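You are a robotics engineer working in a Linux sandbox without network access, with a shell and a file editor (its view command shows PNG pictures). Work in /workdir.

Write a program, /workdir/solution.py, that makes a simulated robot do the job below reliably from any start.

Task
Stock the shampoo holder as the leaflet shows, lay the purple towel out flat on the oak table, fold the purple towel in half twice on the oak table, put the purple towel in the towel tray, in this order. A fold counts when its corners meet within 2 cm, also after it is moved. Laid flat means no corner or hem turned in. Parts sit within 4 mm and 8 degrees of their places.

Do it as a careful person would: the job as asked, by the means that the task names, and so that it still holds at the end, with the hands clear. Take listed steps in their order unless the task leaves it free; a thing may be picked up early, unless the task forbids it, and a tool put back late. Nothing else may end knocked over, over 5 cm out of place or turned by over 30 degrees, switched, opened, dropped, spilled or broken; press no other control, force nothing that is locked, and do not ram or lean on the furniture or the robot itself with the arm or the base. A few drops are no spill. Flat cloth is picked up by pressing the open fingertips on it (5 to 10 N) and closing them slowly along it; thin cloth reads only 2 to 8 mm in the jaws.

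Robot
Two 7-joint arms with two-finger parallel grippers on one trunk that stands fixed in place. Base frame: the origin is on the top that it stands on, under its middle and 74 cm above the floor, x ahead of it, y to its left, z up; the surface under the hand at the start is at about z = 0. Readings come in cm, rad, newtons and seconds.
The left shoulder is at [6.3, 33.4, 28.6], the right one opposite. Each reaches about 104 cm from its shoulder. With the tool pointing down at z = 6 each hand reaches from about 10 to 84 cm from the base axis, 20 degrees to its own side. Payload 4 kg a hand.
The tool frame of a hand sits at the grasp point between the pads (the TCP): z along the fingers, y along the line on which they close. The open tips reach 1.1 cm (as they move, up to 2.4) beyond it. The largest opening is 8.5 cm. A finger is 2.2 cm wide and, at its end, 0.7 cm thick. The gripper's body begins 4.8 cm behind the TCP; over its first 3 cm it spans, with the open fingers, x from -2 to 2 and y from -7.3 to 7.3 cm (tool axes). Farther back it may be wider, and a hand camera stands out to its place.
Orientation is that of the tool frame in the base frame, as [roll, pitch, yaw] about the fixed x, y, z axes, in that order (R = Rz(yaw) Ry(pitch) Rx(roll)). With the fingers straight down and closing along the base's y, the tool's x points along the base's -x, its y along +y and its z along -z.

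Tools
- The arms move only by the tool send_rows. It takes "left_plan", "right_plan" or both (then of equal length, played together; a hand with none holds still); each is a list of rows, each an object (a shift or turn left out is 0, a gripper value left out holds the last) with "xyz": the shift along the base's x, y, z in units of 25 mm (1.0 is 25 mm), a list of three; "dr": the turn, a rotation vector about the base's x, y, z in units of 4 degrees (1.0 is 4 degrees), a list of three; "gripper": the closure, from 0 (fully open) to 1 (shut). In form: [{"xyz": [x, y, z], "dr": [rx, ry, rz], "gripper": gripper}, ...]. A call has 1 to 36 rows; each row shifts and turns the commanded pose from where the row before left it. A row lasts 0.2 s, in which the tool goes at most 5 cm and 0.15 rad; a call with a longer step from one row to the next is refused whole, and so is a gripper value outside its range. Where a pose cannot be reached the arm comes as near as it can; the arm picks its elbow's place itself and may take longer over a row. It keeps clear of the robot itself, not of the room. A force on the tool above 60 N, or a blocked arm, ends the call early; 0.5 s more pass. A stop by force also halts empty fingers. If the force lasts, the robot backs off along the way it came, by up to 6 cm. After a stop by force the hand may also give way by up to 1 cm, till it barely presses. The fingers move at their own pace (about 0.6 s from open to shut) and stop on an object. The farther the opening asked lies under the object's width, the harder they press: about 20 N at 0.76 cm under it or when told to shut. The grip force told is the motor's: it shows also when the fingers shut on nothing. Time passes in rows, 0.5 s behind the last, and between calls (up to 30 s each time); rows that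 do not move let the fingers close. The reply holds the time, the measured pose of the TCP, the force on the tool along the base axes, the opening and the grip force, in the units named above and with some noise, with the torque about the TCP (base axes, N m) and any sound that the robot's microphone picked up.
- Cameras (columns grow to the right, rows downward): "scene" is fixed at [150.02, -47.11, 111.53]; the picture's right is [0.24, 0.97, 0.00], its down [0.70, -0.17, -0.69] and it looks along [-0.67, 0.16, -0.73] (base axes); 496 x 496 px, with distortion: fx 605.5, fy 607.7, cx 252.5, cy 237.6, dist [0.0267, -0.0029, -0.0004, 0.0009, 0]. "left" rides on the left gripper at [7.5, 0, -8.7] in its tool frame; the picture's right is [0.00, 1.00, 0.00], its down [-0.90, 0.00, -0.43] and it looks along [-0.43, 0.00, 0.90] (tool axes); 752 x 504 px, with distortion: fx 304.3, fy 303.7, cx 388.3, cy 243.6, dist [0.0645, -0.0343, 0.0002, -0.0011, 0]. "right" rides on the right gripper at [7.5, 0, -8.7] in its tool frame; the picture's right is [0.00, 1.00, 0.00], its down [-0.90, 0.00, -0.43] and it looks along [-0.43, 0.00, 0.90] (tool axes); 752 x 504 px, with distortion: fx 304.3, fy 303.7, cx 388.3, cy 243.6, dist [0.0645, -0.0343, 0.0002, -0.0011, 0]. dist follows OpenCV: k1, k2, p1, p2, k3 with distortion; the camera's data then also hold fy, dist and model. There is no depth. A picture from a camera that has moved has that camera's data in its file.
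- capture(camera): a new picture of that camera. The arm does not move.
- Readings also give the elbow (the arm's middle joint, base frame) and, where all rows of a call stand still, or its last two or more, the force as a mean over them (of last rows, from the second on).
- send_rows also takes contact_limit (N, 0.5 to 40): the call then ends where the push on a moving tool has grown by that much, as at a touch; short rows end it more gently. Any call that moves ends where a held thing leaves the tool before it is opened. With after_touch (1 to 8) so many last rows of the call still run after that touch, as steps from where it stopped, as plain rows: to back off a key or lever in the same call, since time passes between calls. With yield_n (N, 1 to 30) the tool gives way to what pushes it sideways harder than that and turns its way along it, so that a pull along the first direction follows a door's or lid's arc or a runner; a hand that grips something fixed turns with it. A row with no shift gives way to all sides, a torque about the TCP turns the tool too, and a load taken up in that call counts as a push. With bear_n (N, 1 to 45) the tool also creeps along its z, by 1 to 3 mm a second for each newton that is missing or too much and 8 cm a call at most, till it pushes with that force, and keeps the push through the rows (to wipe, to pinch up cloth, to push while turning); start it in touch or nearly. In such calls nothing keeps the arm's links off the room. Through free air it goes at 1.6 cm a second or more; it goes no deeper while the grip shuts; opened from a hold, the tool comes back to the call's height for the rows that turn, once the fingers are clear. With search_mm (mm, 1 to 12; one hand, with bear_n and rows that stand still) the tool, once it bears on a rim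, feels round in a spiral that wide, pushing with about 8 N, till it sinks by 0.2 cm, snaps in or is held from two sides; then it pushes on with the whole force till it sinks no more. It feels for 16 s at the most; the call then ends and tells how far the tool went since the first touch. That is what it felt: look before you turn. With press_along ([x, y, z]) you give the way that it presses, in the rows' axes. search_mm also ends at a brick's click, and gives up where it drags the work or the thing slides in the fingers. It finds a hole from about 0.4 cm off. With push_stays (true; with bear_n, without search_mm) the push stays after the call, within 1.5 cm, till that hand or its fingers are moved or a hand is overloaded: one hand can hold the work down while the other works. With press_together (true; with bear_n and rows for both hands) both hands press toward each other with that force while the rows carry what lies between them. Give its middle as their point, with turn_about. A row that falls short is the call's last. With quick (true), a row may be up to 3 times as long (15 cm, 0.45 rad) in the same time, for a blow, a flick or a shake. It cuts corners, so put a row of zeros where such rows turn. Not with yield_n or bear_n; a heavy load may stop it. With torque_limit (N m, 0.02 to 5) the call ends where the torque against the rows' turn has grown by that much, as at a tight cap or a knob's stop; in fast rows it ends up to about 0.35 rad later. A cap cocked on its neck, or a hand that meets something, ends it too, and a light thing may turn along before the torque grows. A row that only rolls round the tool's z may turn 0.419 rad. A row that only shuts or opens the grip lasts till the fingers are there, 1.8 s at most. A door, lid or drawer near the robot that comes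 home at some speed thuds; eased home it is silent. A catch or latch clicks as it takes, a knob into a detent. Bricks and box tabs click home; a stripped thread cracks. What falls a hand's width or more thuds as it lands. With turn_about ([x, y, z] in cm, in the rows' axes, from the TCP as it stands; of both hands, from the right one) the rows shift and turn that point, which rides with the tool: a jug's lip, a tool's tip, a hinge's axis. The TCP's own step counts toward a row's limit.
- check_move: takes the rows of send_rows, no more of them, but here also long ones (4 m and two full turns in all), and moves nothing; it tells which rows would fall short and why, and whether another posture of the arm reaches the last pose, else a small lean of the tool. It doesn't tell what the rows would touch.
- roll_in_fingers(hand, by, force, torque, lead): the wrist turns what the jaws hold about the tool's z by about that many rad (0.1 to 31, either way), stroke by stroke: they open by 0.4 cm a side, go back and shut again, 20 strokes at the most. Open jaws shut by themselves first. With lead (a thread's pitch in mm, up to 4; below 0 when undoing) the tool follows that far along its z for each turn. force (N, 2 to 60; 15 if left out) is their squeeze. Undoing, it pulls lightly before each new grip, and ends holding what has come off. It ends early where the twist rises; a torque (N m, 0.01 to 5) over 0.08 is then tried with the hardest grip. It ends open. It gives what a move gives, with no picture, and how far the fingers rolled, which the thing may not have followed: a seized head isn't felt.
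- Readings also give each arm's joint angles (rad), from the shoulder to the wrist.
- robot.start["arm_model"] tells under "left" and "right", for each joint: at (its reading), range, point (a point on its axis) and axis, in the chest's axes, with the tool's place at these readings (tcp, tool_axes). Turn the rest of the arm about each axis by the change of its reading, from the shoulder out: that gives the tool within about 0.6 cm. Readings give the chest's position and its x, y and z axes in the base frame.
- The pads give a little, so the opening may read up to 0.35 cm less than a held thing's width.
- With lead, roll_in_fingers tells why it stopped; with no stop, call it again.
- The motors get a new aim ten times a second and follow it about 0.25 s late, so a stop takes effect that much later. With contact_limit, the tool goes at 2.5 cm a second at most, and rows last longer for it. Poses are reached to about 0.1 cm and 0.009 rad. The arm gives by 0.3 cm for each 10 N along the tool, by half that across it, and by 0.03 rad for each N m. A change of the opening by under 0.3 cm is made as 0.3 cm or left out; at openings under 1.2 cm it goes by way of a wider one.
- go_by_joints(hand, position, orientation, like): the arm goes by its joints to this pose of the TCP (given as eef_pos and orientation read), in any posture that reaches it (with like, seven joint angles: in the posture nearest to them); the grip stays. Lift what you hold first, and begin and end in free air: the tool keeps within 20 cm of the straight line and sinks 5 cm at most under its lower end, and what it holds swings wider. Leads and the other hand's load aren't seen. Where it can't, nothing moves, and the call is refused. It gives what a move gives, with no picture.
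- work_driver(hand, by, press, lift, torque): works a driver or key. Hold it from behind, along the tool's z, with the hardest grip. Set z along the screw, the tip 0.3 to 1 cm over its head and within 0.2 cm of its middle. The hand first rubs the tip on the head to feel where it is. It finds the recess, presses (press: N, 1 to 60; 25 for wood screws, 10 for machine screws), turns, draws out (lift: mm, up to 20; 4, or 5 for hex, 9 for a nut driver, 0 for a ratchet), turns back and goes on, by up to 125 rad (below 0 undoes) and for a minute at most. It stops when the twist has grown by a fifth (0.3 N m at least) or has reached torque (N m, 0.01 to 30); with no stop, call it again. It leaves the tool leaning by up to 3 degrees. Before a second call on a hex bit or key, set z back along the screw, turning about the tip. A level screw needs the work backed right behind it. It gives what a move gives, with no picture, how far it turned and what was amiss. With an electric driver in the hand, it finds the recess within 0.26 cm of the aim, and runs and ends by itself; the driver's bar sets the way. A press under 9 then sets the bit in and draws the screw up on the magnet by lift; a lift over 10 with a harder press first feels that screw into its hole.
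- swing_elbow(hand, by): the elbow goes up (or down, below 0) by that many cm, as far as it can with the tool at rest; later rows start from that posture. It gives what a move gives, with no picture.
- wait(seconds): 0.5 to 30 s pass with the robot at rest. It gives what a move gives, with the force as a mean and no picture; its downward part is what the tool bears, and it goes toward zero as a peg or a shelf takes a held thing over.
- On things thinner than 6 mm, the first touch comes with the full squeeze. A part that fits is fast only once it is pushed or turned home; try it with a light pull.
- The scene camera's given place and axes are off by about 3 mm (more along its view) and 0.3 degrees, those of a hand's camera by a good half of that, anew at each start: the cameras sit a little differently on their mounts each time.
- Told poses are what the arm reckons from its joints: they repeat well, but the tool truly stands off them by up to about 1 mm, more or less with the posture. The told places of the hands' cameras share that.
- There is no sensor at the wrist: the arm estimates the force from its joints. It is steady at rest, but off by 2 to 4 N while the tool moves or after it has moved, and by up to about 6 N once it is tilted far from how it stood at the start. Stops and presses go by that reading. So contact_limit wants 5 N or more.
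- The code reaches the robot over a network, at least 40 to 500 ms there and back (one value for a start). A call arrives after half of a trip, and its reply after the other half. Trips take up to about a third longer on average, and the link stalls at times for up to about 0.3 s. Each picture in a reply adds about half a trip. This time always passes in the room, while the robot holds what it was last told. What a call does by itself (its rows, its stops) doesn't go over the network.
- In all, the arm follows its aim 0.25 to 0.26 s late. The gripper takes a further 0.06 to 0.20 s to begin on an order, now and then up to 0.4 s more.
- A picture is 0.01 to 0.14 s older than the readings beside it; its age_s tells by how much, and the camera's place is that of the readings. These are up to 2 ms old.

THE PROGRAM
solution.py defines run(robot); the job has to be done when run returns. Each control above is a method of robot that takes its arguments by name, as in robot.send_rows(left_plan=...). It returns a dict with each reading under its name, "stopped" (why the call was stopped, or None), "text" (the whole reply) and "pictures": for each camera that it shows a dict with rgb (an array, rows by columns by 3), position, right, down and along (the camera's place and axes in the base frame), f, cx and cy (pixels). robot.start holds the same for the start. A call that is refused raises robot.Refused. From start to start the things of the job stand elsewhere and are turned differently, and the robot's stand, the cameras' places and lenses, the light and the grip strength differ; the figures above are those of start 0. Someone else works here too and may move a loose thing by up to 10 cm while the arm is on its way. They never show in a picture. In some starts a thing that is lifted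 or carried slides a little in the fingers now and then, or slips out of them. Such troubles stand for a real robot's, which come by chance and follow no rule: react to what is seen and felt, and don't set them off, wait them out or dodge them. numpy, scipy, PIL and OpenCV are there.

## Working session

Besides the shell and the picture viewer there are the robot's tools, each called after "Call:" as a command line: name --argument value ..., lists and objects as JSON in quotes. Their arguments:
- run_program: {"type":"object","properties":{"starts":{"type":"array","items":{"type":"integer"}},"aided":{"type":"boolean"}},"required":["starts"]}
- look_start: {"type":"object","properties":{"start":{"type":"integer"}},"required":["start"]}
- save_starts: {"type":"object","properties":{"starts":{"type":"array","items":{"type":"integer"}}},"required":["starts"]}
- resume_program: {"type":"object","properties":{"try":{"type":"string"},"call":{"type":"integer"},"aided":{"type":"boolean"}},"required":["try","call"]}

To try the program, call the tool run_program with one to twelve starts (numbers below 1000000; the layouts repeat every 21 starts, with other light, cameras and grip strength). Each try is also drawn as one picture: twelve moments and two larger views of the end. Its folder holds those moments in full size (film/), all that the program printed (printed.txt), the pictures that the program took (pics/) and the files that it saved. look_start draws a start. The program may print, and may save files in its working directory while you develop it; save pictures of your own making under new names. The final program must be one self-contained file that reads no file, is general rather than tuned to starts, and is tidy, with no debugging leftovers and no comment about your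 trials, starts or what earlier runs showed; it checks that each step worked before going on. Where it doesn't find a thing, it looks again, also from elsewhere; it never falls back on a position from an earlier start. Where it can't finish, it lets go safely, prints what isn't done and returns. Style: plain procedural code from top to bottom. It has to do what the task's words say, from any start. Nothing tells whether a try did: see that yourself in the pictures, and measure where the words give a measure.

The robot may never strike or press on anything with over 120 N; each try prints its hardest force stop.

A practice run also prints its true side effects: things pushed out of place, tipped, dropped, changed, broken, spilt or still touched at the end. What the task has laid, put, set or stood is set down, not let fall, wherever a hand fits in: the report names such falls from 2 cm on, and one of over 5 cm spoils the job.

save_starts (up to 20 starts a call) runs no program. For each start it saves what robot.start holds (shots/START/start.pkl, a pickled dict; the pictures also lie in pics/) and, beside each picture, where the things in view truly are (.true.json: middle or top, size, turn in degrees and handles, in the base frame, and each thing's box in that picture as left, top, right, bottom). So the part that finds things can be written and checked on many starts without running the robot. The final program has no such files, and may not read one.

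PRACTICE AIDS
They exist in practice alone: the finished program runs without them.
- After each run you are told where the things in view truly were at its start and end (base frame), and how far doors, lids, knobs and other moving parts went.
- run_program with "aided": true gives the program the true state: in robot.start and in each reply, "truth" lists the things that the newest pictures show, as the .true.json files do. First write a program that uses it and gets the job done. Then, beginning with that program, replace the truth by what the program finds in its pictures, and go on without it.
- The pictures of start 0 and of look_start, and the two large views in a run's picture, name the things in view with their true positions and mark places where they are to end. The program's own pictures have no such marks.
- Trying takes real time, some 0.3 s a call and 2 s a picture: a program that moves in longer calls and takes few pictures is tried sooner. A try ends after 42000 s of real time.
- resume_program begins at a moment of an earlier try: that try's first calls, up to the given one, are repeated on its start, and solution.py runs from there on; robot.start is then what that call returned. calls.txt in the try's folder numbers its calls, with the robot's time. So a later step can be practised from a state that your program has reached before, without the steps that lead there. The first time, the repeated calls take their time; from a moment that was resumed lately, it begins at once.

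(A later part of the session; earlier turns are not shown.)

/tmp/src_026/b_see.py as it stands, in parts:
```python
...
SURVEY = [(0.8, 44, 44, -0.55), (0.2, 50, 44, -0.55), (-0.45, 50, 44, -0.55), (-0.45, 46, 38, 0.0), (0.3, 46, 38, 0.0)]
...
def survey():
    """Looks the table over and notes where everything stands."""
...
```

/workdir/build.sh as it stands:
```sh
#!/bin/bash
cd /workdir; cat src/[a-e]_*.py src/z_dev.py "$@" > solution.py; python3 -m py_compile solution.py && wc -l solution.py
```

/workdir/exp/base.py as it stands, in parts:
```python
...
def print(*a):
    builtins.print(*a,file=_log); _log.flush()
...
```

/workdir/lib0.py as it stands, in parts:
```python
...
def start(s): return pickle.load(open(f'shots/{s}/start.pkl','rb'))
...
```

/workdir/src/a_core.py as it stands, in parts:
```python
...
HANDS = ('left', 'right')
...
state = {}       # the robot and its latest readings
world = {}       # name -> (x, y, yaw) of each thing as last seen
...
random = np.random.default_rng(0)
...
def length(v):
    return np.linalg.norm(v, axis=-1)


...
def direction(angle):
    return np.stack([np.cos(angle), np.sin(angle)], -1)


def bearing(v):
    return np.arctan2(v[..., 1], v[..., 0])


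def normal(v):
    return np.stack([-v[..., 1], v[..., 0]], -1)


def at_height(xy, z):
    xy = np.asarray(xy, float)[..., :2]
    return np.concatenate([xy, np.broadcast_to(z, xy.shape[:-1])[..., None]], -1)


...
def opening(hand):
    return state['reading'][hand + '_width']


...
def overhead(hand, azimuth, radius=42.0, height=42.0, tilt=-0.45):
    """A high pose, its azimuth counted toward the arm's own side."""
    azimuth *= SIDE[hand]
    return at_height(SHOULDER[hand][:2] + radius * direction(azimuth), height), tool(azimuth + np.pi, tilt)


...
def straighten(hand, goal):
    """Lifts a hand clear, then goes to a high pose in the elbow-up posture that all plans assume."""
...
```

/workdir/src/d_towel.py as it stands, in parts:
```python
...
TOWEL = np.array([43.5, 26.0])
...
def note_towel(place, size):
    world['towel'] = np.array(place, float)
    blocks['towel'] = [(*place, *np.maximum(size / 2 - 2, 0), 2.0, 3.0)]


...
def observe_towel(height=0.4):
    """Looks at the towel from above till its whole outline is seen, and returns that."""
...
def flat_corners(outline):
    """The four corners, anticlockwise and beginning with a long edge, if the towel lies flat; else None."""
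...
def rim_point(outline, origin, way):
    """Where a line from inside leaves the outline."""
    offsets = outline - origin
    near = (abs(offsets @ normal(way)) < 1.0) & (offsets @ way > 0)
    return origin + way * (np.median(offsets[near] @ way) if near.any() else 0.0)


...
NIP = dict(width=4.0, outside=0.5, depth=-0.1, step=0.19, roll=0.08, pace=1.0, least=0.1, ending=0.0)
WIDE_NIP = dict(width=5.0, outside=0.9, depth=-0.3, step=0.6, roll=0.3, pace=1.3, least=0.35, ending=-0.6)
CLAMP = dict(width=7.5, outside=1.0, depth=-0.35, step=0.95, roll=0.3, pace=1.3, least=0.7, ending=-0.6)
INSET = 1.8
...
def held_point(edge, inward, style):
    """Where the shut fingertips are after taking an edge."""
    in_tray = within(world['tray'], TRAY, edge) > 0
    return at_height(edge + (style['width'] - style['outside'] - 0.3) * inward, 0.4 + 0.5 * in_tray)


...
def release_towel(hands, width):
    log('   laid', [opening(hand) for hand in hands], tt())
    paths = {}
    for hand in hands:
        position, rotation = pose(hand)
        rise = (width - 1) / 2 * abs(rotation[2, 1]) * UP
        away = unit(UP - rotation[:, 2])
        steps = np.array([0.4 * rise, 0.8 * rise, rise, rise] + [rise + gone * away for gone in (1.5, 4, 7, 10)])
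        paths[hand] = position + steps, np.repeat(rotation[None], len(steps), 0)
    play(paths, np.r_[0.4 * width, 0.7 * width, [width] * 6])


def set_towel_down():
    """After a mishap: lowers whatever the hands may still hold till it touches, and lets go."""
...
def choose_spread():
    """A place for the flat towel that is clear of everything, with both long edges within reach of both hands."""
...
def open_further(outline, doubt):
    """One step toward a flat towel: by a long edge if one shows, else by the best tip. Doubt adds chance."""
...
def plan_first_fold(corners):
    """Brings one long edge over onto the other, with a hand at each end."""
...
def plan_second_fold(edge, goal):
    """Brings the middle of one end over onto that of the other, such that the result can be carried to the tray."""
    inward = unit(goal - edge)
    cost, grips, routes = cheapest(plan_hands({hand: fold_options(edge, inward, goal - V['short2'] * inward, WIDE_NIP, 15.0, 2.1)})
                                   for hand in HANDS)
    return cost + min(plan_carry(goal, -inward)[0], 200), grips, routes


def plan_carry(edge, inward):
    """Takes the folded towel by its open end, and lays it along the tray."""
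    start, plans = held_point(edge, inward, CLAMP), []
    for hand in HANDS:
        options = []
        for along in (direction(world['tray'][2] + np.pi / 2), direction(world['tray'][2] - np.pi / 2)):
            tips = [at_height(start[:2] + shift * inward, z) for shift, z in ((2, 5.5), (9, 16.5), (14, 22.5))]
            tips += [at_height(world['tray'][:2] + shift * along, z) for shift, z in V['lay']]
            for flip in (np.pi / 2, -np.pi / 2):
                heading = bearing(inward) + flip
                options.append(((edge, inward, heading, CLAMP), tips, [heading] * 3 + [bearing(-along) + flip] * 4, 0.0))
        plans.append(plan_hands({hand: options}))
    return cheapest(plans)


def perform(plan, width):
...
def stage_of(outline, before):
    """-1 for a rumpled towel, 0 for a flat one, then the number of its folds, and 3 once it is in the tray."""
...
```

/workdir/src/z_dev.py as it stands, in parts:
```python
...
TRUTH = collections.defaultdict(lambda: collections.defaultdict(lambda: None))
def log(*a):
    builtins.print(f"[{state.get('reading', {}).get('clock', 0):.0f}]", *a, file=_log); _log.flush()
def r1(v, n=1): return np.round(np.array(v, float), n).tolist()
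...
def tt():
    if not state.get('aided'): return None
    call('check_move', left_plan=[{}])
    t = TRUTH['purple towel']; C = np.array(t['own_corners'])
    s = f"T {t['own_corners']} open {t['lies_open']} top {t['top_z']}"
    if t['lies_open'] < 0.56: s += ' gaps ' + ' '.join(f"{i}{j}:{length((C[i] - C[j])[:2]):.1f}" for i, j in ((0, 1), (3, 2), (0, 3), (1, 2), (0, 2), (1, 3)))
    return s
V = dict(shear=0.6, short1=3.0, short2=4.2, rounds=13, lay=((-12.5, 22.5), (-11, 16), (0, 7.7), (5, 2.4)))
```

```bash
cd /workdir && cat > pa.py <<'EOF'
import re,glob,sys,json,numpy as np
rows=[]
for f in sorted(glob.glob(f'runs/{sys.argv[1]}_*/log.txt')):
    pr=None
    for l in open(f):
        m=re.search(r'press (\S+) (\[.*\])',l)
        if m: pr=float(m[1]),json.loads(m[2])[2]
        m=re.search(r'SAMPLE (\d) (\S+) (\w+) (\[.*?\]) (\[.*?\]) (\[.*?\]) (\[.*?\])',l)
        if m: rows.append([int(m[1]),int(m[2]),*json.loads(m[4]),*json.loads(m[5]),*json.loads(m[6]),*json.loads(m[7]),*pr])
A=np.array(rows);print(len(A))
names='rep sign width step depth pace w0 w1 b0 t0 b1 t1 give F'.split()
d={n:A[:,i] for i,n in enumerate(names)}
for y in ('w0','w1'):
    X=np.c_[np.ones(len(A)),d['width']-5.8,(d['width']-5.8)**2,d['step']-.65,d['depth']+.4,d['pace']-.95,d['b0']-d['t0']]
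    c,*_=np.linalg.lstsq(X,d[y],rcond=None);s=(d[y]-X@c).std();se=s*np.sqrt(np.diag(np.linalg.inv(X.T@X)))
    print(y,dict(zip('1 w w2 step depth pace b-t'.split(),zip(c.round(3),se.round(3)))),s)
for n,bins in (('width',[4.3,5,5.6,6.3,7.4]),('step',[0.1,.4,.6,.8,1.01]),('depth',[-.8,-.6,-.4,-.2,0]),('pace',[0,1,2])):
    for a,b in zip(bins,bins[1:]):
        k=(d[n]>=a)&(d[n]<b); print(n,a,b,k.sum(),'w1 mean %.2f min %.2f  p<.7 %.2f'%(d['w1'][k].mean(),d['w1'][k].min(),(d['w1'][k]<.7).mean()),'db %.2f dt %.2f'%((d['b1']-d['b0'])[k].mean(),(d['t1']-d['t0'])[k].mean()))
EOF
python3 pa.py 028; grep -h -B8 -E "TROUBLE (the towel is not in|send_rows|the towel slipped|the right hand did)" runs/028_*/log.txt | cut -c1-190 | head -120
```

```text
90
w0 {'1': (np.float64(0.904), np.float64(0.023)), 'w': (np.float64(0.026), np.float64(0.017)), 'w2': (np.float64(-0.044), np.float64(0.022)), 'step': (np.float64(0.064), np.float64(0.071)), 'depth': (np.float64(0.013), np.float64(0.077)), 'pace': (np.float64(-0.123), np.float64(0.045)), 'b-t': (np.float64(0.007), np.float64(0.023))} 0.14012399244122975
w1 {'1': (np.float64(0.822), np.float64(0.019)), 'w': (np.float64(0.031), np.float64(0.015)), 'w2': (np.float64(-0.029), np.float64(0.019)), 'step': (np.float64(0.075), np.float64(0.061)), 'depth': (np.float64(0.192), np.float64(0.066)), 'pace': (np.float64(-0.116), np.float64(0.038)), 'b-t': (np.float64(-0.016), np.float64(0.02))} 0.11910382605470812
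width 4.3 5 19 w1 mean 0.73 min 0.43  p<.7 0.47 db -0.28 dt -0.41
width 5 5.6 15 w1 mean 0.85 min 0.65  p<.7 0.07 db -0.46 dt -0.43
width 5.6 6.3 25 w1 mean 0.82 min 0.65  p<.7 0.08 db -0.40 dt -0.46
width 6.3 7.4 31 w1 mean 0.83 min 0.65  p<.7 0.03 db -0.39 dt -0.51
step 0.1 0.4 11 w1 mean 0.78 min 0.63  p<.7 0.18 db -0.80 dt -1.01
step 0.4 0.6 19 w1 mean 0.79 min 0.43  p<.7 0.16 db -0.15 dt -0.34
step 0.6 0.8 28 w1 mean 0.83 min 0.43  p<.7 0.14 db -0.36 dt -0.41
step 0.8 1.01 32 w1 mean 0.82 min 0.63  p<.7 0.12 db -0.39 dt -0.40
depth -0.8 -0.6 22 w1 mean 0.77 min 0.43  p<.7 0.14 db -0.42 dt -0.43
depth -0.6 -0.4 27 w1 mean 0.80 min 0.63  p<.7 0.11 db -0.35 dt -0.42
depth -0.4 -0.2 26 w1 mean 0.80 min 0.49  p<.7 0.19 db -0.44 dt -0.58
depth -0.2 0 15 w1 mean 0.89 min 0.67  p<.7 0.13 db -0.26 dt -0.40
pace 0 1 51 w1 mean 0.84 min 0.48  p<.7 0.08 db -0.37 dt -0.41
pace 1 2 39 w1 mean 0.76 min 0.43  p<.7 0.23 db -0.40 dt -0.54
[603] pinch left [32.4, 58.0] [-0.04, -1.0] tilt -0.0 shift -0.1 1.0
[610]    press 0.24 [0.5, -0.8, 5.3]
[613]    shut True -0.27 0.77 [0.3, 0.2, 2.7]
[617]    laid [0.77] T [[40.0, 15.6, 0.5], [36.4, 16.1, 1.2], [35.9, 55.7, 2.6], [39.5, 58.8, 0.3]] open 0.54 top 4.0 gaps 01:3.6 32:4.8 03:43.2 12:39.6 02:40.3 13:42.8
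[620] SAMPLE 1 1 left [6.03, 0.81, -0.27, 1.3] [0.77, 0.77] [-1.12, -0.45] [-1.44, -1.14]
[628]    shot 50 left call 291
[628] pinch left [30.9, 15.9] [0.04, 1.0] tilt -0.0 shift 0.35 1.0
[634]    press 0.37 [-0.7, -0.6, 9.4]
[634] TROUBLE send_rows was refused: row 9 steps farther than a row can; nothing moved
--
[532] towel [30.8, 40.27, 1.58] [43.97, 27.37] area 1.001 2 T [[43.2, 18.8, 0.3], [17.4, 18.2, 0.6], [16.6, 60.8, 0.4], [43.2, 62.5, 0.3]] open 0.99 top 1.3
[532] flat? [[42.63, 26.12], [43.49, 26.52]] -1.65 [0.95, 0.87, 0.87, 0.77]
[532] plan 8.6 [('left', [-0.0, 0.0]), ('right', [-0.0, 0.0])]
[543]    shot 43 left call 283
[543] pinch left [17.0, 59.0] [1.0, 0.01] tilt -0.2 shift -0.3 1.0
[550]    shut True -0.1 0.36 [0.0, 0.1, -1.3]
[556]    elbow [-6.2, 11.6, 2.9] [-1.4, 4.4, 0.3] 2.0
[558]    > 289 right hand out of reach, approached as far as the arm can: row 9 (row 9: joint 1 at its end (1 is at the shoulder); short by 3.6 cm and 0.07 rad)
[558] TROUBLE the right hand did not arrive
--
[584]    shot 56 left call 333
[584] towel [35.65, 36.85, 1.58] [44.26, 15.2] area 0.566 1 T [[38.8, 58.3, 0.9], [42.2, 58.5, 0.3], [42.9, 14.9, 0.3], [40.1, 14.9, 1.1]] open 0.56 top 2.4
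[588]    shot 57 left call 337
[588] pinch left [42.2, 56.6] [-1.0, -0.08] tilt -0.0 shift -0.1 1.0
[594]    shut True -0.1 0.61 [0.7, -0.6, -1.0]
[600]    shot 58 right call 343
[600] pinch right [42.7, 17.2] [-1.0, 0.0] tilt -0.0 shift -0.55 1.0
[606]    shut True -0.1 0.09 [1.0, 0.5, 0.0]
[606] TROUBLE the towel is not in the fingers
--
[816]    laid [0.29, 0.41] T [[44.3, 58.6, 0.3], [37.7, 57.1, 2.9], [37.6, 14.9, 1.2], [44.2, 15.2, 1.1]] open 0.58 top 3.5
[828]    shot 76 left call 459
[828] towel [36.84, 36.82, 1.57] [44.06, 14.77] area 0.553 1 T [[44.2, 58.6, 0.3], [41.2, 58.1, 1.0], [40.8, 14.9, 1.8], [44.1, 15.3, 1.1]] open 0.58 top 2.1
[834]    shot 77 left call 464
[834] pinch left [34.9, 58.4] [-0.0, -1.0] tilt -0.0 shift 0.05 1.0
[839]    press 0.53 [-0.3, -1.3, 12.1]
[842]    > 468 stopped in row 11 (left hand): the held thing left the tool; the commanded pose is now the measured one
[842]    shut False -0.76 0.84 [-0.6, 0.1, 5.6]
[842] TROUBLE the towel is not in the fingers
--
[296]    shot 27 right call 137
[296]    left behind 0.0 1.0 0.27 T [[23.8, 18.9, 8.5], [42.7, 19.5, 1.3], [42.7, 62.7, 0.3], [22.7, 61.9, 9.2]] open 0.79 top 9.2
[300]    laid [0.27, 0.32] T [[36.2, 18.6, 2.9], [42.8, 19.5, 1.3], [42.4, 62.8, 0.3], [35.9, 61.6, 3.5]] open 0.6 top 3.5
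[314]    shot 28 left call 146
[314] towel [35.54, 40.81, 1.57] [44.09, 15.75] area 0.582 1 T [[37.7, 18.7, 0.9], [42.5, 19.5, 1.3], [42.4, 62.8, 0.3], [38.2, 62.1, 1.2]] open 0.61 top 1.9
[321]    shot 29 left call 151
[321] pinch left [33.2, 62.3] [-0.0, -1.0] tilt -0.0 shift -0.3 1.0
[326]    press 0.66 [-1.1, -0.6, 14.1]
[326] TROUBLE send_rows was refused: row 8 steps farther than a row can; nothing moved
--
[590] pinch right [32.8, 19.0] [0.0, 1.0] tilt -0.0 shift -0.4 1.0
[595]    press 0.07 [0.6, 2.1, 1.1]
[600]    shut True -0.1 0.97 [-0.9, 0.4, 0.7]
[602]    laid [0.97] T [[39.5, 18.6, 0.3], [37.7, 20.3, 2.3], [37.9, 62.5, 0.9], [42.7, 61.6, 0.3]] open 0.55 top 3.8 gaps 01:2.5 32:4.9 03:43.1 12:42.2 02:43.9 13:41.6
[605] SAMPLE 0 1 right [5.86, 0.82, -0.1, 0.6] [0.97, 0.97] [-0.65, 0.55] [-0.85, 0.25]
[616]    shot 47 left call 312
[616] pinch left [32.8, 62.4] [-0.0, -1.0] tilt -0.0 shift -0.15 1.0
[622]    press 0.58 [-2.5, -1.6, 13.9]
[622] TROUBLE send_rows was refused: row 8 steps farther than a row can; nothing moved
[628]    shot 48 left call 318
[628] towel [35.13, 40.08, 1.58] [43.77, 16.16] area 0.568 1 T [[41.5, 18.2, 0.3], [39.0, 19.3, 1.0], [37.4, 62.1, 0.9], [42.2, 61.5, 0.3]] open 0.58 top 1.9
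[632]    shot 49 left call 322
[632] pinch left [42.0, 59.6] [-1.0, -0.09] tilt -0.0 shift -0.4 1.0
[638]    shut True -0.1 0.4 [1.2, 0.5, -0.2]
[645]    shot 50 right call 328
[645] pinch right [41.7, 19.9] [-0.99, 0.1] tilt -0.0 shift 0.0 1.0
[652]    shut True -0.1 0.0 [-0.3, 2.7, 0.9]
[652] TROUBLE the towel is not in the fingers
--
[237] pairs [(0.36, [65.1, -14.0], [25.9, -13.1]), (0.22, [65.1, -14.0], [26.6, 13.3]), (0.21, [26.6, 13.3], [42.7, -16.0])] 8.1
[243]    shot 25 right call 110
[243] pinch right [63.0, -12.4] [-0.6, -0.8] tilt -0.0 shift -0.3 1.0
[250]    shut True -0.1 0.91 [-0.3, 0.1, -0.9]
[253]    shot 26 left call 115
[253] pinch left [28.5, 13.2] [-0.06, -1.0] tilt -0.2 shift -0.4 1.0
[257]    > 117 stopped in row 8 (left hand): the force on the tool changed by as much as was asked; the commanded pose now lies on the row's line, as far along as the tool got
[260]    shut True 1.64 0.0 [-0.1, -0.4, 0.3]
[260] TROUBLE the towel is not in the fingers
--
[813]    shut True -0.1 0.29 [-0.4, -0.5, 0.9]
[822]    elbow [-9.7, 2.3, 2.4] [-4.4, 1.2, 0.5] 1.5
[822]    shot 66 right call 450
[822] pinch right [21.4, 21.6] [1.0, -0.03] tilt -0.0 shift -0.6 1.0
[829]    shut True -0.1 0.52 [2.0, 0.0, 0.0]
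[832]    hang [[0.7, 1.0, 0.5], [-0.3, -0.4, -0.8]] T [[18.9, 16.3, 5.7], [19.8, 19.5, 28.9], [19.8, 59.0, 29.3], [23.2, 59.1, 2.7]] open 0.2 top 30.3 gaps 01:3.3 32:3.4 03:43.0 12:39.5 02:4
[835]    taut True 41.4 [[0.0, -1.0, 0.4], [0.5, 0.7, 0.3]] T [[21.1, 15.8, 5.4], [19.9, 17.3, 28.9], [19.8, 61.5, 29.2], [19.5, 59.1, 2.5]] open 0.07 top 30.3 gaps 01:1.9 32:2.4 03:43.3 12:
[840]    > 458 stopped in row 22 (left hand): the held thing left the tool; the commanded pose is now the measured one
[840] TROUBLE the towel slipped
--
[935]    shut True -0.4 0.68 [0.0, 0.6, 3.5]
[939]    laid [0.65] T [[45.5, 18.4, 1.0], [46.5, 17.4, 0.9], [43.5, 60.6, 0.3], [42.1, 58.1, 2.0]] open 0.51 top 3.3 gaps 01:1.4 32:2.9 03:39.8 12:43.3 02:42.2 13:40.9
[941] SAMPLE 0 -1 left [5.04, 0.73, -0.4, 1.3] [0.68, 0.65] [1.78, 0.7] [-0.43, -1.05]
[947]    shot 76 left call 523
[947] towel [39.03, 40.98, 1.66] [44.53, 14.6] area 0.542 1 T [[46.2, 19.8, 1.0], [47.7, 19.1, 1.1], [43.6, 62.3, 0.3], [40.8, 62.8, 0.7]] open 0.54 top 2.8 gaps 01:1.7 32:2.8 03:43.3 12:43.
[950]    shot 77 left call 527
[950] pinch left [39.3, 19.2] [-0.09, 1.0] tilt -0.0 shift 0.1 1.0
[956]    press 0.54 [-2.4, 1.8, 14.7]
[956] TROUBLE send_rows was refused: row 8 steps farther than a row can; nothing moved
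```

```bash
cd /workdir && cat exp/h1.py exp/t1.py fa.py
```

```text
def run(robot):
    state.update(robot=robot, reading=robot.start, setbacks=0, aided=bool(robot.start.get('truth')))
    for t in robot.start.get('truth') or []: TRUTH[t['name']] = t
    pick = np.random.default_rng(int(abs(robot.start['pictures']['scene']['position'][0]) * 1e4))
    try:
        for h in HANDS: straighten(h, overhead(h, *SURVEY[0]))
        survey()
        for cycle in range(3):
            if state['reading']['clock'] > 750: break
            WIDE_NIP.update([dict(depth=-0.3, rolls=(0.12, 0.22)), dict(depth=-0.5, rolls=(0.12, 0.22)), dict(depth=-0.4, rolls=(0.22, 0.35))][pick.integers(3)])
            FOLD_NIP['ending'] = [0.0, -0.4][pick.integers(2)]
            log('CYCLE', WIDE_NIP['depth'], FOLD_NIP['ending'])
            V['rounds'] = 11
            try: put_towel_away(); log('DONE', tt())
            except Trouble as t: log('FAILED', t)
    except Exception: log(traceback.format_exc())
def run(robot):
    state.update(robot=robot, reading=robot.start, setbacks=0, aided=bool(robot.start.get('truth')))
    for t in robot.start.get('truth') or []: TRUTH[t['name']] = t
    try:
        for h in HANDS: straighten(h, overhead(h, *SURVEY[0]))
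        survey()
        stock_holder()
        log('STOCKED')
        put_towel_away()
        for h in HANDS: park(h)
        log('DONE', tt())
    except Exception: log(traceback.format_exc())
# fa.py RUNPREFIX : fold / carry accuracy per attempt (layers 1..4 from the bottom; along the fold way | sideways, relative to layer 1)
import re,glob,sys,numpy as np
def f(v): return ' '.join(f'{x:5.1f}' for x in v)
for d in sorted(glob.glob(f'runs/{sys.argv[1]}*')):
    L=open(d+'/log.txt').read().split('\n'); stage=-1; ev=[]; C=None; var=''; seq=''; out=[]
    for l in L:
        if 'CYCLE' in l: var=l.split('CYCLE')[1]; seq+='|'; stage=-1
        if 'TROUBLE' in l or 'FAILED' in l: ev.append('!'+l.split(' ',2)[2][:28]); seq+='!'
        m=re.search(r'shut (\w+) (\S+) (\S+)',l)
        if m: ev.append(m[3])
        m=re.search(r'laid \[(.*?)\]',l)
        if m: ev.append('>'+m[1].replace(' ',''))
        if re.search(r'\] drag',l): seq+='d'
        if ' hang ' in l: seq+='L'
        m=re.match(r'\[(\d+)\] towel .* T (\[\[.*\]\])',l)
        if m: prev,C,t=C,np.array(eval(m[2])),m[1]
        m=re.search(r'STAGE (\S+)',l)
        if not m: continue
        new=int(m[1]); e=' '.join(ev); ev=[]
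        if new>=0: seq+=str(new)
        if stage==0:
            mv=np.linalg.norm(C-prev,axis=1); top=[i for i in range(4) if mv[i]>10]
            if len(top)==2:
                mate={0:1,1:0,2:3,3:2}; w=(prev[mate[top[0]]]-prev[top[0]])[:2]; w/=np.linalg.norm(w)
                if len(sys.argv)>2: out.append(f"  {t:>4} F1 {var:10} over {f([(C[i]-C[mate[i]])[:2]@w for i in top])} side {f([(C[i]-C[mate[i]])[:2]@[-w[1],w[0]] for i in top])} z {f(C[top,2])} ->{new} {e}")
        if stage==1:
            mv=np.linalg.norm(C-prev,axis=1); moved=[i for i in range(4) if mv[i]>15]
            if len(moved)==2 and len(top)==2 and len(set(moved)&set(top))==1:
                lay=[[i for i in range(4) if (i in moved)==a and (i in top)==b][0] for a,b in((0,0),(0,1),(1,1),(1,0))]
                w=(prev[lay[0]]-prev[lay[3]])[:2]; w/=np.linalg.norm(w); tag='F2'
            else: lay=None
        if stage==2 and lay:
            mid=np.array(eval(re.search(r'towel (\[.*?\])',[x for x in L if x.startswith(f'[{t}] towel')][0])[1])); w=np.array([np.cos(mid[2]),np.sin(mid[2])]); w*=np.sign(w@(C.mean(0)[:2]-mid[:2])); tag='  C'
        if stage in(1,2):
            if lay:
                D=C[lay,:2]-C[lay[0],:2]; g=np.linalg.norm(D[:,None]-D,axis=-1).max()
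                out.append(f"  {t:>4} {tag:3}{var:10} max {g:4.1f} along {f(D[1:]@w)} side {f(D[1:]@[-w[1],w[0]])} z {C[:,2].max()} ->{new} {e}")
            else: out.append(f"  {t:>4} ?? {var} {stage}->{new} {e}")
        stage=new if new<3 else -1
    print(d[5:],seq); print('\n'.join(out))
```

```bash
cd /workdir && cat src/c_stock.py
```

```text
# ---------------------------------------------------------------- stocking the holder

def fit_holder(view, place):
    view = without(view, ['leaflet', 'holder'] + list(PARTS))
    return fit_place([view], 'dark', place, at_height(rectangle(HOLDER), PLATE), 1.5, 0.18)


def locate_holder(hand):
    """Notes exactly where the holder stands, and returns a view from straight above it."""
    for _ in range(4):
        before = world['holder']
        view = look_down(hand, before, 29)
        place, quality = fit_holder(view, before)
        log('holder', r1(place, 2), r1(quality, 2), TRUTH['shampoo holder']['centre'], TRUTH['shampoo holder']['yaw'])
        if quality < 0.45:
            views = [view, look_down(hand, before + (*random.normal(0, 5, 2), 0), 42)]
            nearby = length(GRID - before[:2]) < 25
            place = find_rectangle(from_above(views, 'dark')[0] * nearby, from_above(views, 'oak')[1] * nearby, HOLDER, 2.0)[0]
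            place[2] = before[2] + wrap(2 * (place[2] - before[2])) / 2
        note('holder', place)
        if quality >= 0.45 and length(place[:2] - before[:2]) < 2:
            return view
    raise Trouble('the holder was not found')


def calibrate(hand):
    """Looks at the holder from four sides, to learn how the camera sits and which way round the holder is."""
    locate_holder(hand)
    views, rows, seen = [], [np.eye(5)[2:] * 0.1], [np.zeros(3)]
    outline = polygon_outline(at_height(rectangle(HOLDER), PLATE), 0.4)
    for turn, tilt in ((0.9, -0.05), (2.4, -0.45), (3.9, -0.05), (5.4, -0.45)):
        headings = bearing(world['holder'][:2] - SHOULDER[hand][:2]) + turn + np.arange(-0.45, 0.5, 0.15)
        view = look_down(hand, world['holder'], 29, headings=headings, tilts=(tilt, -0.25, -0.5 - tilt))
        place, quality = fit_holder(view, world['holder'])
        if quality > 0.45 and length(place[:2] - world['holder'][:2]) < 1:
            frame = at_height(place, 0.0), turned(place[2] * UP)
            view = without(view, ['leaflet'] + list(PARTS))
            seen.append(fit_outline([without(view, ['holder'])], 'dark', frame, outline, np.eye(6)[:3], 0.3, 0.18)[0][0])
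            rows.append(np.c_[np.eye(3)[:, :2], -view['axes'].T])
            views.append((view, place))
    if len(views) < 3:
        raise Trouble('the holder was not seen well')
    solution = np.linalg.lstsq(np.vstack(rows), np.concatenate(seen), rcond=None)[0]
    log('calib', hand, r1(solution, 2), r1(np.std(np.vstack(rows) @ solution - np.concatenate(seen)), 3))
    state['mount', hand] = solution[2:]
    label = np.array([(x, y, PLATE) for x in np.linspace(-1.4, 1.4, 20) for y in (-6.55, -6.35, -6.15)])
    light = [sum(np.prod(sample(view, 'light', placed(place + (0, 0, flip), label)), 0).mean() for view, place in views)
             for flip in (0, np.pi)]
    log('label', r1(light, 2))
    note('holder', (*solution[:2], world['holder'][2] + np.pi * np.argmax(light)))


def in_seat(name, frame):
    return frame[1][2, 2] > 0.995 and length(frame[0] - at_height(seat(name), PLATE)) < 0.5


def search_part(hand, name):
    """Finds a part that may have been moved, or may lie or lean, from views all round it."""
    place, score = spot_part([look_down(hand, frames[name][0], 36)], name)
    if score < 0.12:
        place, score = spot_part(tour(), name)
    views = [look_down(hand, place + 11 * direction(angle), 28) for angle in np.arange(4) * np.pi / 2 + random.random()]
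    part, views = PARTS[name], [without(view, ['leaflet']) for view in views]
    cells = GRID[length(GRID - place) < 12]
    points = np.concatenate([at_height(cells, height) for height in np.arange(0.5, 11)])
    values, seen = np.moveaxis([sample(view, part['colour'], points) for view in views], 1, 0)
    agreement = (values * seen).sum(0) / (seen.sum(0) + 1)
    if agreement.max() < 0.35:
        raise Trouble(f'the {name} was not found')
    centre = points[agreement > 0.85 * agreement.max()].mean(0)
    best = (-np.inf, None)
    for azimuth, lean in [(0, 0)] + [(azimuth, lean) for lean in (0.5, 1.1, 1.6, 2.2) for azimuth in HEADINGS[::2]]:
        rotation = turned(azimuth * UP) @ turned((0, lean, 0))
        start = centre - np.mean(part['coloured']) * rotation[:, 2], rotation
        freedoms = np.vstack([np.eye(6)[:3], np.c_[np.zeros((2, 3)), rotation.T[:2]]])
        (origin, rotation), quality = fit_part(views, name, start, freedoms, 2.0)
        values, seen = np.moveaxis([sample(view, part['colour'], origin + np.outer(part['coloured'], rotation[:, 2]))
                                    for view in views], 1, 0)
        score = quality + 0.5 * (values * seen).sum() / (seen.sum() + 0.1)
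        best = max(best, (score, (origin, rotation)), key=lambda fit: fit[0])
    origin, rotation = frame = best[1]
    log('search', name, r1(best[0], 2), r1(centre), r1(origin, 2), r1(rotation[:, 2], 2), 'centre', r1(origin + rotation[:, 2] * part['sections'][-1][2] / 2), tr(name))
    if rotation[2, 2] > 0.993:
        levels = [0.0] if within(world['holder'], HOLDER, origin) < -1 else [PLATE, part['ring'][1]]
        frame = fit_part(views, name, upright(origin, min(levels, key=lambda level: abs(level - origin[2]))), SLIDE, 0.6)[0]
    note_part(name, frame)
    (stocked.add if in_seat(name, frame) else stocked.discard)(name)


def locate_part(hand, name):
    """Notes exactly where a part is."""
    for _ in range(4):
        origin, rotation = frames[name]
        if rotation[2, 2] < 1:
            return
        view = look_down(hand, origin, origin[2] + PARTS[name]['sections'][-1][2] + 17)
        frame, quality = fit_crown(view, name, fit_part([view], name, frames[name], SLIDE)[0])
        log('nadir', r1(frame[0], 2), r1(quality, 2), tr(name))
        if quality < 0.55:
            search_part(hand, name)
        else:
            note_part(name, frame)
            if length(frame[0] - origin) < 1.5:
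                return
    raise Trouble(f'the {name} was not seen well')


def grip_position(name, frame, rotation):
    """Where the TCP is when the pads hold a part."""
    width, height = PARTS[name]['grip']
    return frame[0] + height * frame[1][:, 2] - (fingertip(width) - 1.1) * rotation[..., 2]


def rise_to_clear(name):
    """How far above its grip the hand must be for the fingertips to clear a part."""
    return max(PARTS[name]['sections'][-1][2] - PARTS[name]['grip'][1], 2.0) + 3.0


def grip_room(hand, name, frame, rotations, gap):
    """How roomy each way of holding a part is, on the straight way down to it; below 0 it does not work."""
    positions = grip_position(name, frame, rotations) + np.linspace(0, 10, 6)[:, None, None] * UP
    path = positions, np.broadcast_to(rotations, (6, *rotations.shape))
    free = clearance(hand, path, PARTS[name]['grip'][0] + gap, ignore=[name, 'towel'], alone=True).min(0)
    reach = slack(hand, *path).min(0)
    return np.minimum(free, 3.0) + np.minimum(reach, 4.0) / 2 - 20 * (np.maximum(0.1 - free, 0) + np.maximum(-reach, 0))


def frame_to_grip(name):
    """A part's frame; for one that lies, a frame that leans by just as much as the hand is to turn it."""
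    (origin, rotation), height = frames[name], PARTS[name]['grip'][1]
    lean = np.arccos(np.clip(rotation[2, 2], -1, 1))
    if lean < 0.9:
        return frames[name]
    pads = np.maximum(origin + height * rotation[:, 2], (-np.inf, -np.inf, 1.9))
    rotation = turned(bearing(rotation[:, 2]) * UP) @ turned((0, min(lean - PARTS[name]['settles'], 1.55), 0))
    return pads - height * rotation[:, 2], rotation


def plan_part(name, target, hands=HANDS):
    """The best hand and rotations with which to take a part and stand it on a point, and whether they work."""
    frame = frame_to_grip(name)
    axis = frame[1][:, 2]
    lean, best = np.arccos(np.clip(axis[2], -1, 1)), (-np.inf,)
    for hand in hands:
        for tilt in np.arange(-1.5, 0.8, 0.15):
            takes = puts = np.array([tool(heading, tilt) for heading in HEADINGS])
            if lean > 0:
                takes = np.array([tool(bearing(axis), tilt - lean), tool(bearing(axis) + np.pi, tilt + lean)])
            take = grip_room(hand, name, frame, takes, 2.4)
            put = grip_room(hand, name, (target, np.eye(3)), puts, 1.6)
            works = min(take.max(), put.max()) > 0
            score = take.max() + put.max() - 3 * abs(tilt) + 3 * (('mount', hand) in state) + 20 * works
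            score += random.normal(0, min(state['setbacks'], 2))
            if score > best[0]:
                best = (score, hand, takes[np.argmax(take)], puts[np.argmax(put)], works, tilt, take.max(), put.max())
    log('plan', name, best[1], best[4], r1(best[5:], 2), r1([heading_of(best[2]), heading_of(best[3])]))
    return best[1:5]


def free_spots(name, near):
    """Some bare places on the table with room for a part and the hand, the nearest first."""
    cells = at_height(GRID[::8, ::8].reshape(-1, 2), 0.0)
    boxes = stand_boxes() + [box for thing in blocks if thing != name for box in blocks[thing]]
    free = (within(world['table'], TABLE, cells) > 9) & (box_distance(cells, boxes) > 8) & (within(world['tray'], TRAY, cells) < 0)
    return sorted(cells[free], key=lambda cell: length(cell[:2] - near[:2]))[:40:4]


def view_in_hand(hand):
    """A view of the hand's camera, in the tool frame."""
    view, (position, rotation) = look(hand), pose(hand)
    return dict(view, position=(view['position'] - position) @ rotation, axes=view['axes'] @ rotation)


def follow_slide(name, held, before, after):
    """The frame of a held part after it may have slid, from matching its looks in two views."""
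    origin, rotation = held
    rays = np.stack(np.meshgrid(np.arange(-0.3, 0.3, 0.01), np.arange(-0.3, 0.6, 0.01), 1.0), -1).reshape(-1, 3) @ before['axes']
    depths = np.arange(6.0, 22.0, 0.1)
    inside = in_sections((before['position'] - origin + depths[:, None, None] * rays) @ rotation, PARTS[name]['sections'], 0.15)
    skin = (before['position'] + depths[inside.argmax(0), None] * rays)[inside.any(0)]
    skin = skin[sample(before, 'edge', skin)[1] > 0]
    pads = origin + PARTS[name]['grip'][1] * rotation[:, 2]

    def moved(points, change):
        return pads + (change[0], 0, change[1]) + (points - pads) @ turned((0, change[2] / 4, 0)).T

    def pattern(view, points):
        values = np.array([sample(view, layer, points)[0] for layer in ('edges', 'colour')])
        return unit(values - values.mean(1, keepdims=True))

    def mismatch(change):
        return 0.05 * length(change) - (wanted * pattern(after, moved(skin, change))).sum()

    change = np.zeros(3)
    for blur in (6.0, 3.0, 1.5):
        for view in (before, after):
            view['edges'] = cv2.GaussianBlur(np.sqrt(view['edge']), (0, 0), blur)
            view['colour'] = cv2.GaussianBlur(view[PARTS[name]['colour']], (0, 0), blur)
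        wanted, simplex = pattern(before, skin), change + np.eye(4)[:, 1:] * blur / 8
        change = optimize.minimize(mismatch, change, method='Nelder-Mead',
                                   options=dict(initial_simplex=simplex, xatol=0.02, fatol=0.001)).x
    log('slide', r1(change, 2), r1([mismatch(np.zeros(3)), mismatch(change)], 2))
    if length(change) < 0.35 or mismatch(np.zeros(3)) - mismatch(change) < 0.4:
        return held
    return moved(origin, change), turned((0, change[2] / 4, 0)) @ rotation


def pick_part(hand, name, rotation):
    """Grips a part and lifts it a little; returns its frame in the tool frame and a view of it there."""
    frame, width = frame_to_grip(name), PARTS[name]['grip'][0]
    position = grip_position(name, frame, rotation)
    travel(hand, (position + rise_to_clear(name) * UP, rotation), width + 2.4)
    seen, quality = fit_part([look(hand)], name, frames[name], SLIDE, 1.0)
    log('pre', r1(seen[0] - frames[name][0], 2), r1(quality, 2), tr(name))
    if quality < 0.3 or length(seen[0] - frames[name][0]) > 0.7:
        raise Trouble(f'the {name} is no longer where it was')
    if not move({hand: [(position, rotation)]}, 0.5, contact_limit=8):
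        raise Trouble(f'the fingers met something on the way down to the {name}')
    set_opening([hand], width - 0.9)
    log('grip', opening(hand), rel(hand, name))
    if abs(opening(hand) - width + 0.1) > 0.45:
        raise Trouble(f'the {name} is not in the fingers')
    position, rotation = pose(hand)
    held = (frame[0] - position) @ rotation, rotation.T @ frame[1]
    held[0][1] = -PARTS[name]['grip'][1] * held[1][1, 2]
    view = view_in_hand(hand)
    if not move({hand: [(position + 4 * UP, rotation)]}, 1.5):
        raise Trouble(f'the {name} slipped')
    return held, view


def standing(held, foot, rotation):
    """The pose, near to a rotation, in which a held part stands upright on a point."""
    axis = rotation @ held[1][:, 2]
    rotation = turned(np.cross(axis, UP)) @ rotation
    return foot - rotation @ held[0], rotation


def bring_part(hand, name, held, view, target, rotation):
    """Carries a held part over a point and lowers it till it touches; returns its frame in the hand."""
    load = np.array([(*(held[0] + height * held[1][:, 2]), 0, radius) for radius, bottom, top in PARTS[name]['sections']
                     for height in np.arange(bottom + radius / 2, top + radius / 2, 1.5)])
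    low, high = (standing(held, at_height(target, height), rotation) for height in (5.0, 14.0))
    try:
        travel(hand, low, load=load, ignore=[name], step=2.5)
    except Trouble:
        if not holds(hand, name):
            raise
        travel(hand, high, load=load, ignore=[name], step=2.5)
        move({hand: [low]}, 1.5)
    held = follow_slide(name, held, view, view_in_hand(hand))
    log('hover', rel(hand, name), r1(held[0] + held[1][:, 2] * PARTS[name]['sections'][-1][2] / 2, 2), r1(target, 2), true_seat(name))
    if holds(hand, name) and move({hand: [standing(held, at_height(target, 4.0), rotation)]}, 1.0):
        move({hand: [standing(held, target - 0.7 * UP, rotation)]}, 0.25, contact_limit=6)
    if not holds(hand, name):
        raise Trouble(f'the {name} slipped')
    return held


def holds(hand, name):
    return abs(opening(hand) - PARTS[name]['grip'][0] + 0.1) < 0.5


def release_part(hand, name):
    set_opening([hand], PARTS[name]['grip'][0] + 1.6)
    position, rotation = pose(hand)
    move({hand: [(position + rise_to_clear(name) * UP, rotation)]}, 2.0)


def stock_part(hand, name):
    """Takes a part to its seat; one that lies or is awkward to hold is stood on a bare place instead."""
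    locate_part(hand, name)
    if name in stocked:
        return
    lying = frames[name][1][2, 2] < np.cos(0.9)
    for target in ([] if lying else [at_height(seat(name), PLATE)]) + free_spots(name, frames[name][0]):
        _, take, put, works = plan_part(name, target, [hand])
        if works:
            break
    else:
        raise Trouble(f'there is no room to take the {name}')
    held, view = pick_part(hand, name, take)
    now = bring_part(hand, name, held, view, target, put)

    def sunk():
        return (pose(hand)[0] + pose(hand)[1] @ now[0])[2] < (PLATE + PARTS[name]['ring'][1]) / 2

    log('down', r1(pose(hand)[0] + pose(hand)[1] @ now[0], 2), r1(force(hand)), rel(hand, name))
    if target[2] > 0 and not sunk():
        call('send_rows', **{hand + '_plan': [{}] * 3}, bear_n=8, search_mm=7, press_along=[0, 0, -1])
        log('SEARCH', r1(pose(hand)[0] + pose(hand)[1] @ now[0], 2), r1(force(hand)), rel(hand, name))
        if not sunk():
            move({hand: [(pose(hand)[0] + 3 * UP, pose(hand)[1])]}, 1.0)
            target = max(free_spots(name, target), key=lambda spot: grip_room(hand, name, upright(spot), put[None], 1.6)[0])
            bring_part(hand, name, held, view, target, put)
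    release_part(hand, name)
    note_part(name, upright(target, target[2]))
    log('left', tr(name), true_seat(name))
    if target[2] > 0:
        stocked.add(name)
        state['setbacks'] = 0
    elif lying:
        search_part(hand, name)


def recover_part(hand, name):
    """After a mishap: sets down what the hand may still hold, draws back and looks for the part."""
    position, rotation = pose(hand)
    if holds(hand, name):
        move({hand: [(at_height(position, 1.5), rotation)]}, 0.5, contact_limit=6)
    if position[2] < 24:
        release_part(hand, name)
        note_part(name, upright(position))
    blocks.pop(name, None)
    search_part(hand, name)


def stock_holder():
    """Seats the parts in the leaflet's order, checking all that are seated each time."""
    hand = 'right'
    for _ in range(16):
        name = next((name for name in PARTS if name not in stocked), None)
        if name:
            lying = frames[name][1][2, 2] < np.cos(0.9)
            hand = plan_part(name, free_spots(name, frames[name][0])[0] if lying else at_height(seat(name), PLATE))[0]
        try:
            park(other(hand))
            if ('mount', hand) not in state:
                calibrate(hand)
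            view = locate_holder(hand)
            fits = {part: fit_crown(view, part, frames[part]) for part in stocked}
            log('check', [(r1(length(frame[0] - frames[part][0]), 2), r1(quality, 2)) for part, (frame, quality) in fits.items()])
            for part, (frame, quality) in fits.items():
                if quality < 0.35 or not in_seat(part, frame):
                    search_part(hand, part)
        except Trouble as trouble:
            log('TROUBLE', trouble)
            straighten(hand, overhead(hand, *SURVEY[0]))
            continue
        if len(stocked) == len(PARTS):
            return
        name = next(name for name in PARTS if name not in stocked)
        try:
            stock_part(hand, name)
        except Trouble as trouble:
            log('TROUBLE', trouble, tr(name))
            state['setbacks'] += 1
            recover_part(hand, name)
    raise Trouble('a part would not go into its seat')
```

```bash
cd /workdir && python3 - <<'EOF'
import re
p='src/d_towel.py'; s=open(p).read()
s=s.replace("WIDE_NIP = dict(width=5.0, outside=0.9, depth=-0.3, step=0.6, roll=0.3, pace=1.3, least=0.35, ending=-0.6)","WIDE_NIP = dict(width=6.0, outside=0.8, depth=-0.2, step=0.7, roll=0.3, pace=0.6, least=0.6, ending=-0.6)")
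s=s.replace("CLAMP = dict(width=7.5, outside=1.0, depth=-0.35, step=0.95, roll=0.3, pace=1.3, least=0.7, ending=-0.6)","CLAMP = dict(width=7.5, outside=1.0, depth=-0.25, step=1.2, roll=0.3, pace=0.6, least=0.7, ending=-0.6)")
s=s.replace("""            tips += [at_height(world['tray'][:2] + shift * along, z) for shift, z in V['lay']]""","""            tips += [at_height(tray[:2] + (shift + 7.5 - CLAMP['width']) * along, z - V.get('lower', 0)) for shift, z in V['lay']]""")
s=s.replace("""    start, plans = held_point(edge, inward, CLAMP), []
""","""    start, plans, tray = held_point(edge, inward, CLAMP), [], V.get('goal', world['tray'])
""")
s=s.replace("for along in (direction(world['tray'][2] + np.pi / 2), direction(world['tray'][2] - np.pi / 2)):","for along in (direction(tray[2] + np.pi / 2), direction(tray[2] - np.pi / 2)):")
open(p,'w').write(s)
p='src/z_dev.py'; s=open(p).read()
s=s.replace("short2=4.2","short2=5.3")
open(p,'w').write(s)
EOF
cat > exp/h3.py <<'EOF'
def corners_now():
    tt(); return np.array(TRUTH['purple towel']['own_corners'])
def offsets(C, lay, way):
    D = C[lay, :2] - C[lay[0], :2]
    side = normal(way) * np.sign(normal(way) @ (C.mean(0)[:2] - world['towel'][:2]))
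    return r1(D[1:] @ way, 2), r1(D[1:] @ side, 2), r1(length(D[:, None] - D).max(), 2)
def run(robot):
    state.update(robot=robot, reading=robot.start, setbacks=0, aided=bool(robot.start.get('truth')))
    for t in robot.start.get('truth') or []: TRUTH[t['name']] = t
    pick = np.random.default_rng(int(abs(robot.start['pictures']['scene']['position'][0]) * 1e4))
    try:
        for h in HANDS: straighten(h, overhead(h, *SURVEY[0]))
        survey(); choose_spread(); state['lays'] = []; rounds = 0
        while state['reading']['clock'] < 800:
            try:
                outline = observe_towel(); corners = flat_corners(outline)
                if corners is None:
                    open_further(outline, min(0.12 * max(rounds - 2, 0), 0.7)); rounds += 1
                    continue
                rounds = 0; C0 = corners_now(); V.pop('goal', 0); V['lower'] = 0
                plan = plan_first_fold(corners); perform(plan, 5.5); way = plan[3]
                outline = observe_towel(0.9); C1 = corners_now(); stage_of(outline, 0)
                top = [i for i in range(4) if length(C1[i] - C0[i]) > 10]
                axis = direction(world['towel'][2]); axis *= np.sign(axis @ way)
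                V['short2'] = pick.uniform(4.9, 6.0)
                perform(plan_second_fold(*[rim_point(outline, world['towel'][:2], end) for end in (-axis, axis)]), 6.5); w = state['laid']
                note_towel(world['towel'] + np.r_[TOWEL[0] / 4 * axis, 0], TOWEL / 2)
                outline = observe_towel(1.4); C = corners_now(); stage_of(outline, 1)
                moved = [i for i in range(4) if length(C[i] - C1[i]) > 15]
                if len(moved) != 2 or len(top) != 2 or len(set(moved) & set(top)) != 1: log('ODD'); continue
                lay = [[i for i in range(4) if (i in moved) == a and (i in top) == b][0] for a, b in ((0, 0), (0, 1), (1, 1), (1, 0))]
                before = offsets(C, lay, axis)
                log('FOLD', r1(V['short2'], 2), w, before)
                while before[2] < 3.2 and state['reading']['clock'] < 850:
                    axis = direction(world['towel'][2]); axis *= np.sign(axis @ (C.mean(0)[:2] - world['towel'][:2]))
                    CLAMP.update(width=pick.uniform(6.3, 8.5), outside=pick.uniform(0.5, 1.0), step=pick.uniform(0.8, 1.9), roll=pick.choice([0.3, 0.45]), depth=pick.uniform(-0.45, -0.05), ending=pick.choice([-0.6, -0.2]))
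                    off = pick.choice([0.0, 2.5]); side = normal(axis) * np.sign(normal(axis) @ (C.mean(0)[:2] - world['towel'][:2]))
                    V['goal'] = np.r_[world['spread'][:2], bearing(axis) + np.pi / 2]; V['lower'] = 0.5; V['probe'] = 1
                    plan = plan_carry(rim_point(outline, world['towel'][:2] + off * side, axis), -axis)
                    try: perform(plan, 6.5)
                    finally: V['probe'] = 0
                    note_towel(V['goal'] - (0, 0, np.pi / 2), TOWEL / 2)
                    outline = observe_towel(1.4); C = corners_now(); stage_of(outline, 1)
                    axis = direction(world['towel'][2]); axis *= np.sign(axis @ (C.mean(0)[:2] - world['towel'][:2]))
                    after = offsets(C, lay, axis)
                    log('CARRY', r1([CLAMP[k] for k in ('width', 'outside', 'step', 'roll', 'depth', 'ending')] + [off], 2), state['laid'], before, after, C[:, 2].max())
                    before = after
            except Trouble as t:
                log('TROUBLE', t); set_towel_down()
    except Exception: log(traceback.format_exc())
EOF
python3 - <<'EOF'
p='/workdir/src/d_towel.py'; s=open(p).read()
s=s.replace("""    log('   laid', [opening(hand) for hand in hands], tt())
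""","""    log('   laid', state.update(laid=[opening(hand) for hand in hands]) or state['laid'], tt())
""")
open(p,'w').write(s)
EOF
./build.sh exp/h3.py; python3 - <<'EOF'
import numpy as np
for step,roll,w in((1.9,.45,6.3),(0.8,.45,8.5),(.7,.3,6)):
    g=np.linspace(w,0,int(w/.6)+2); r=np.minimum(step/(g+.7),roll); print(np.diff(r).max())
EOF
```

```text
1750 solution.py
0.046525096525096565
0.10303030303030297
0.05670868673974144
```

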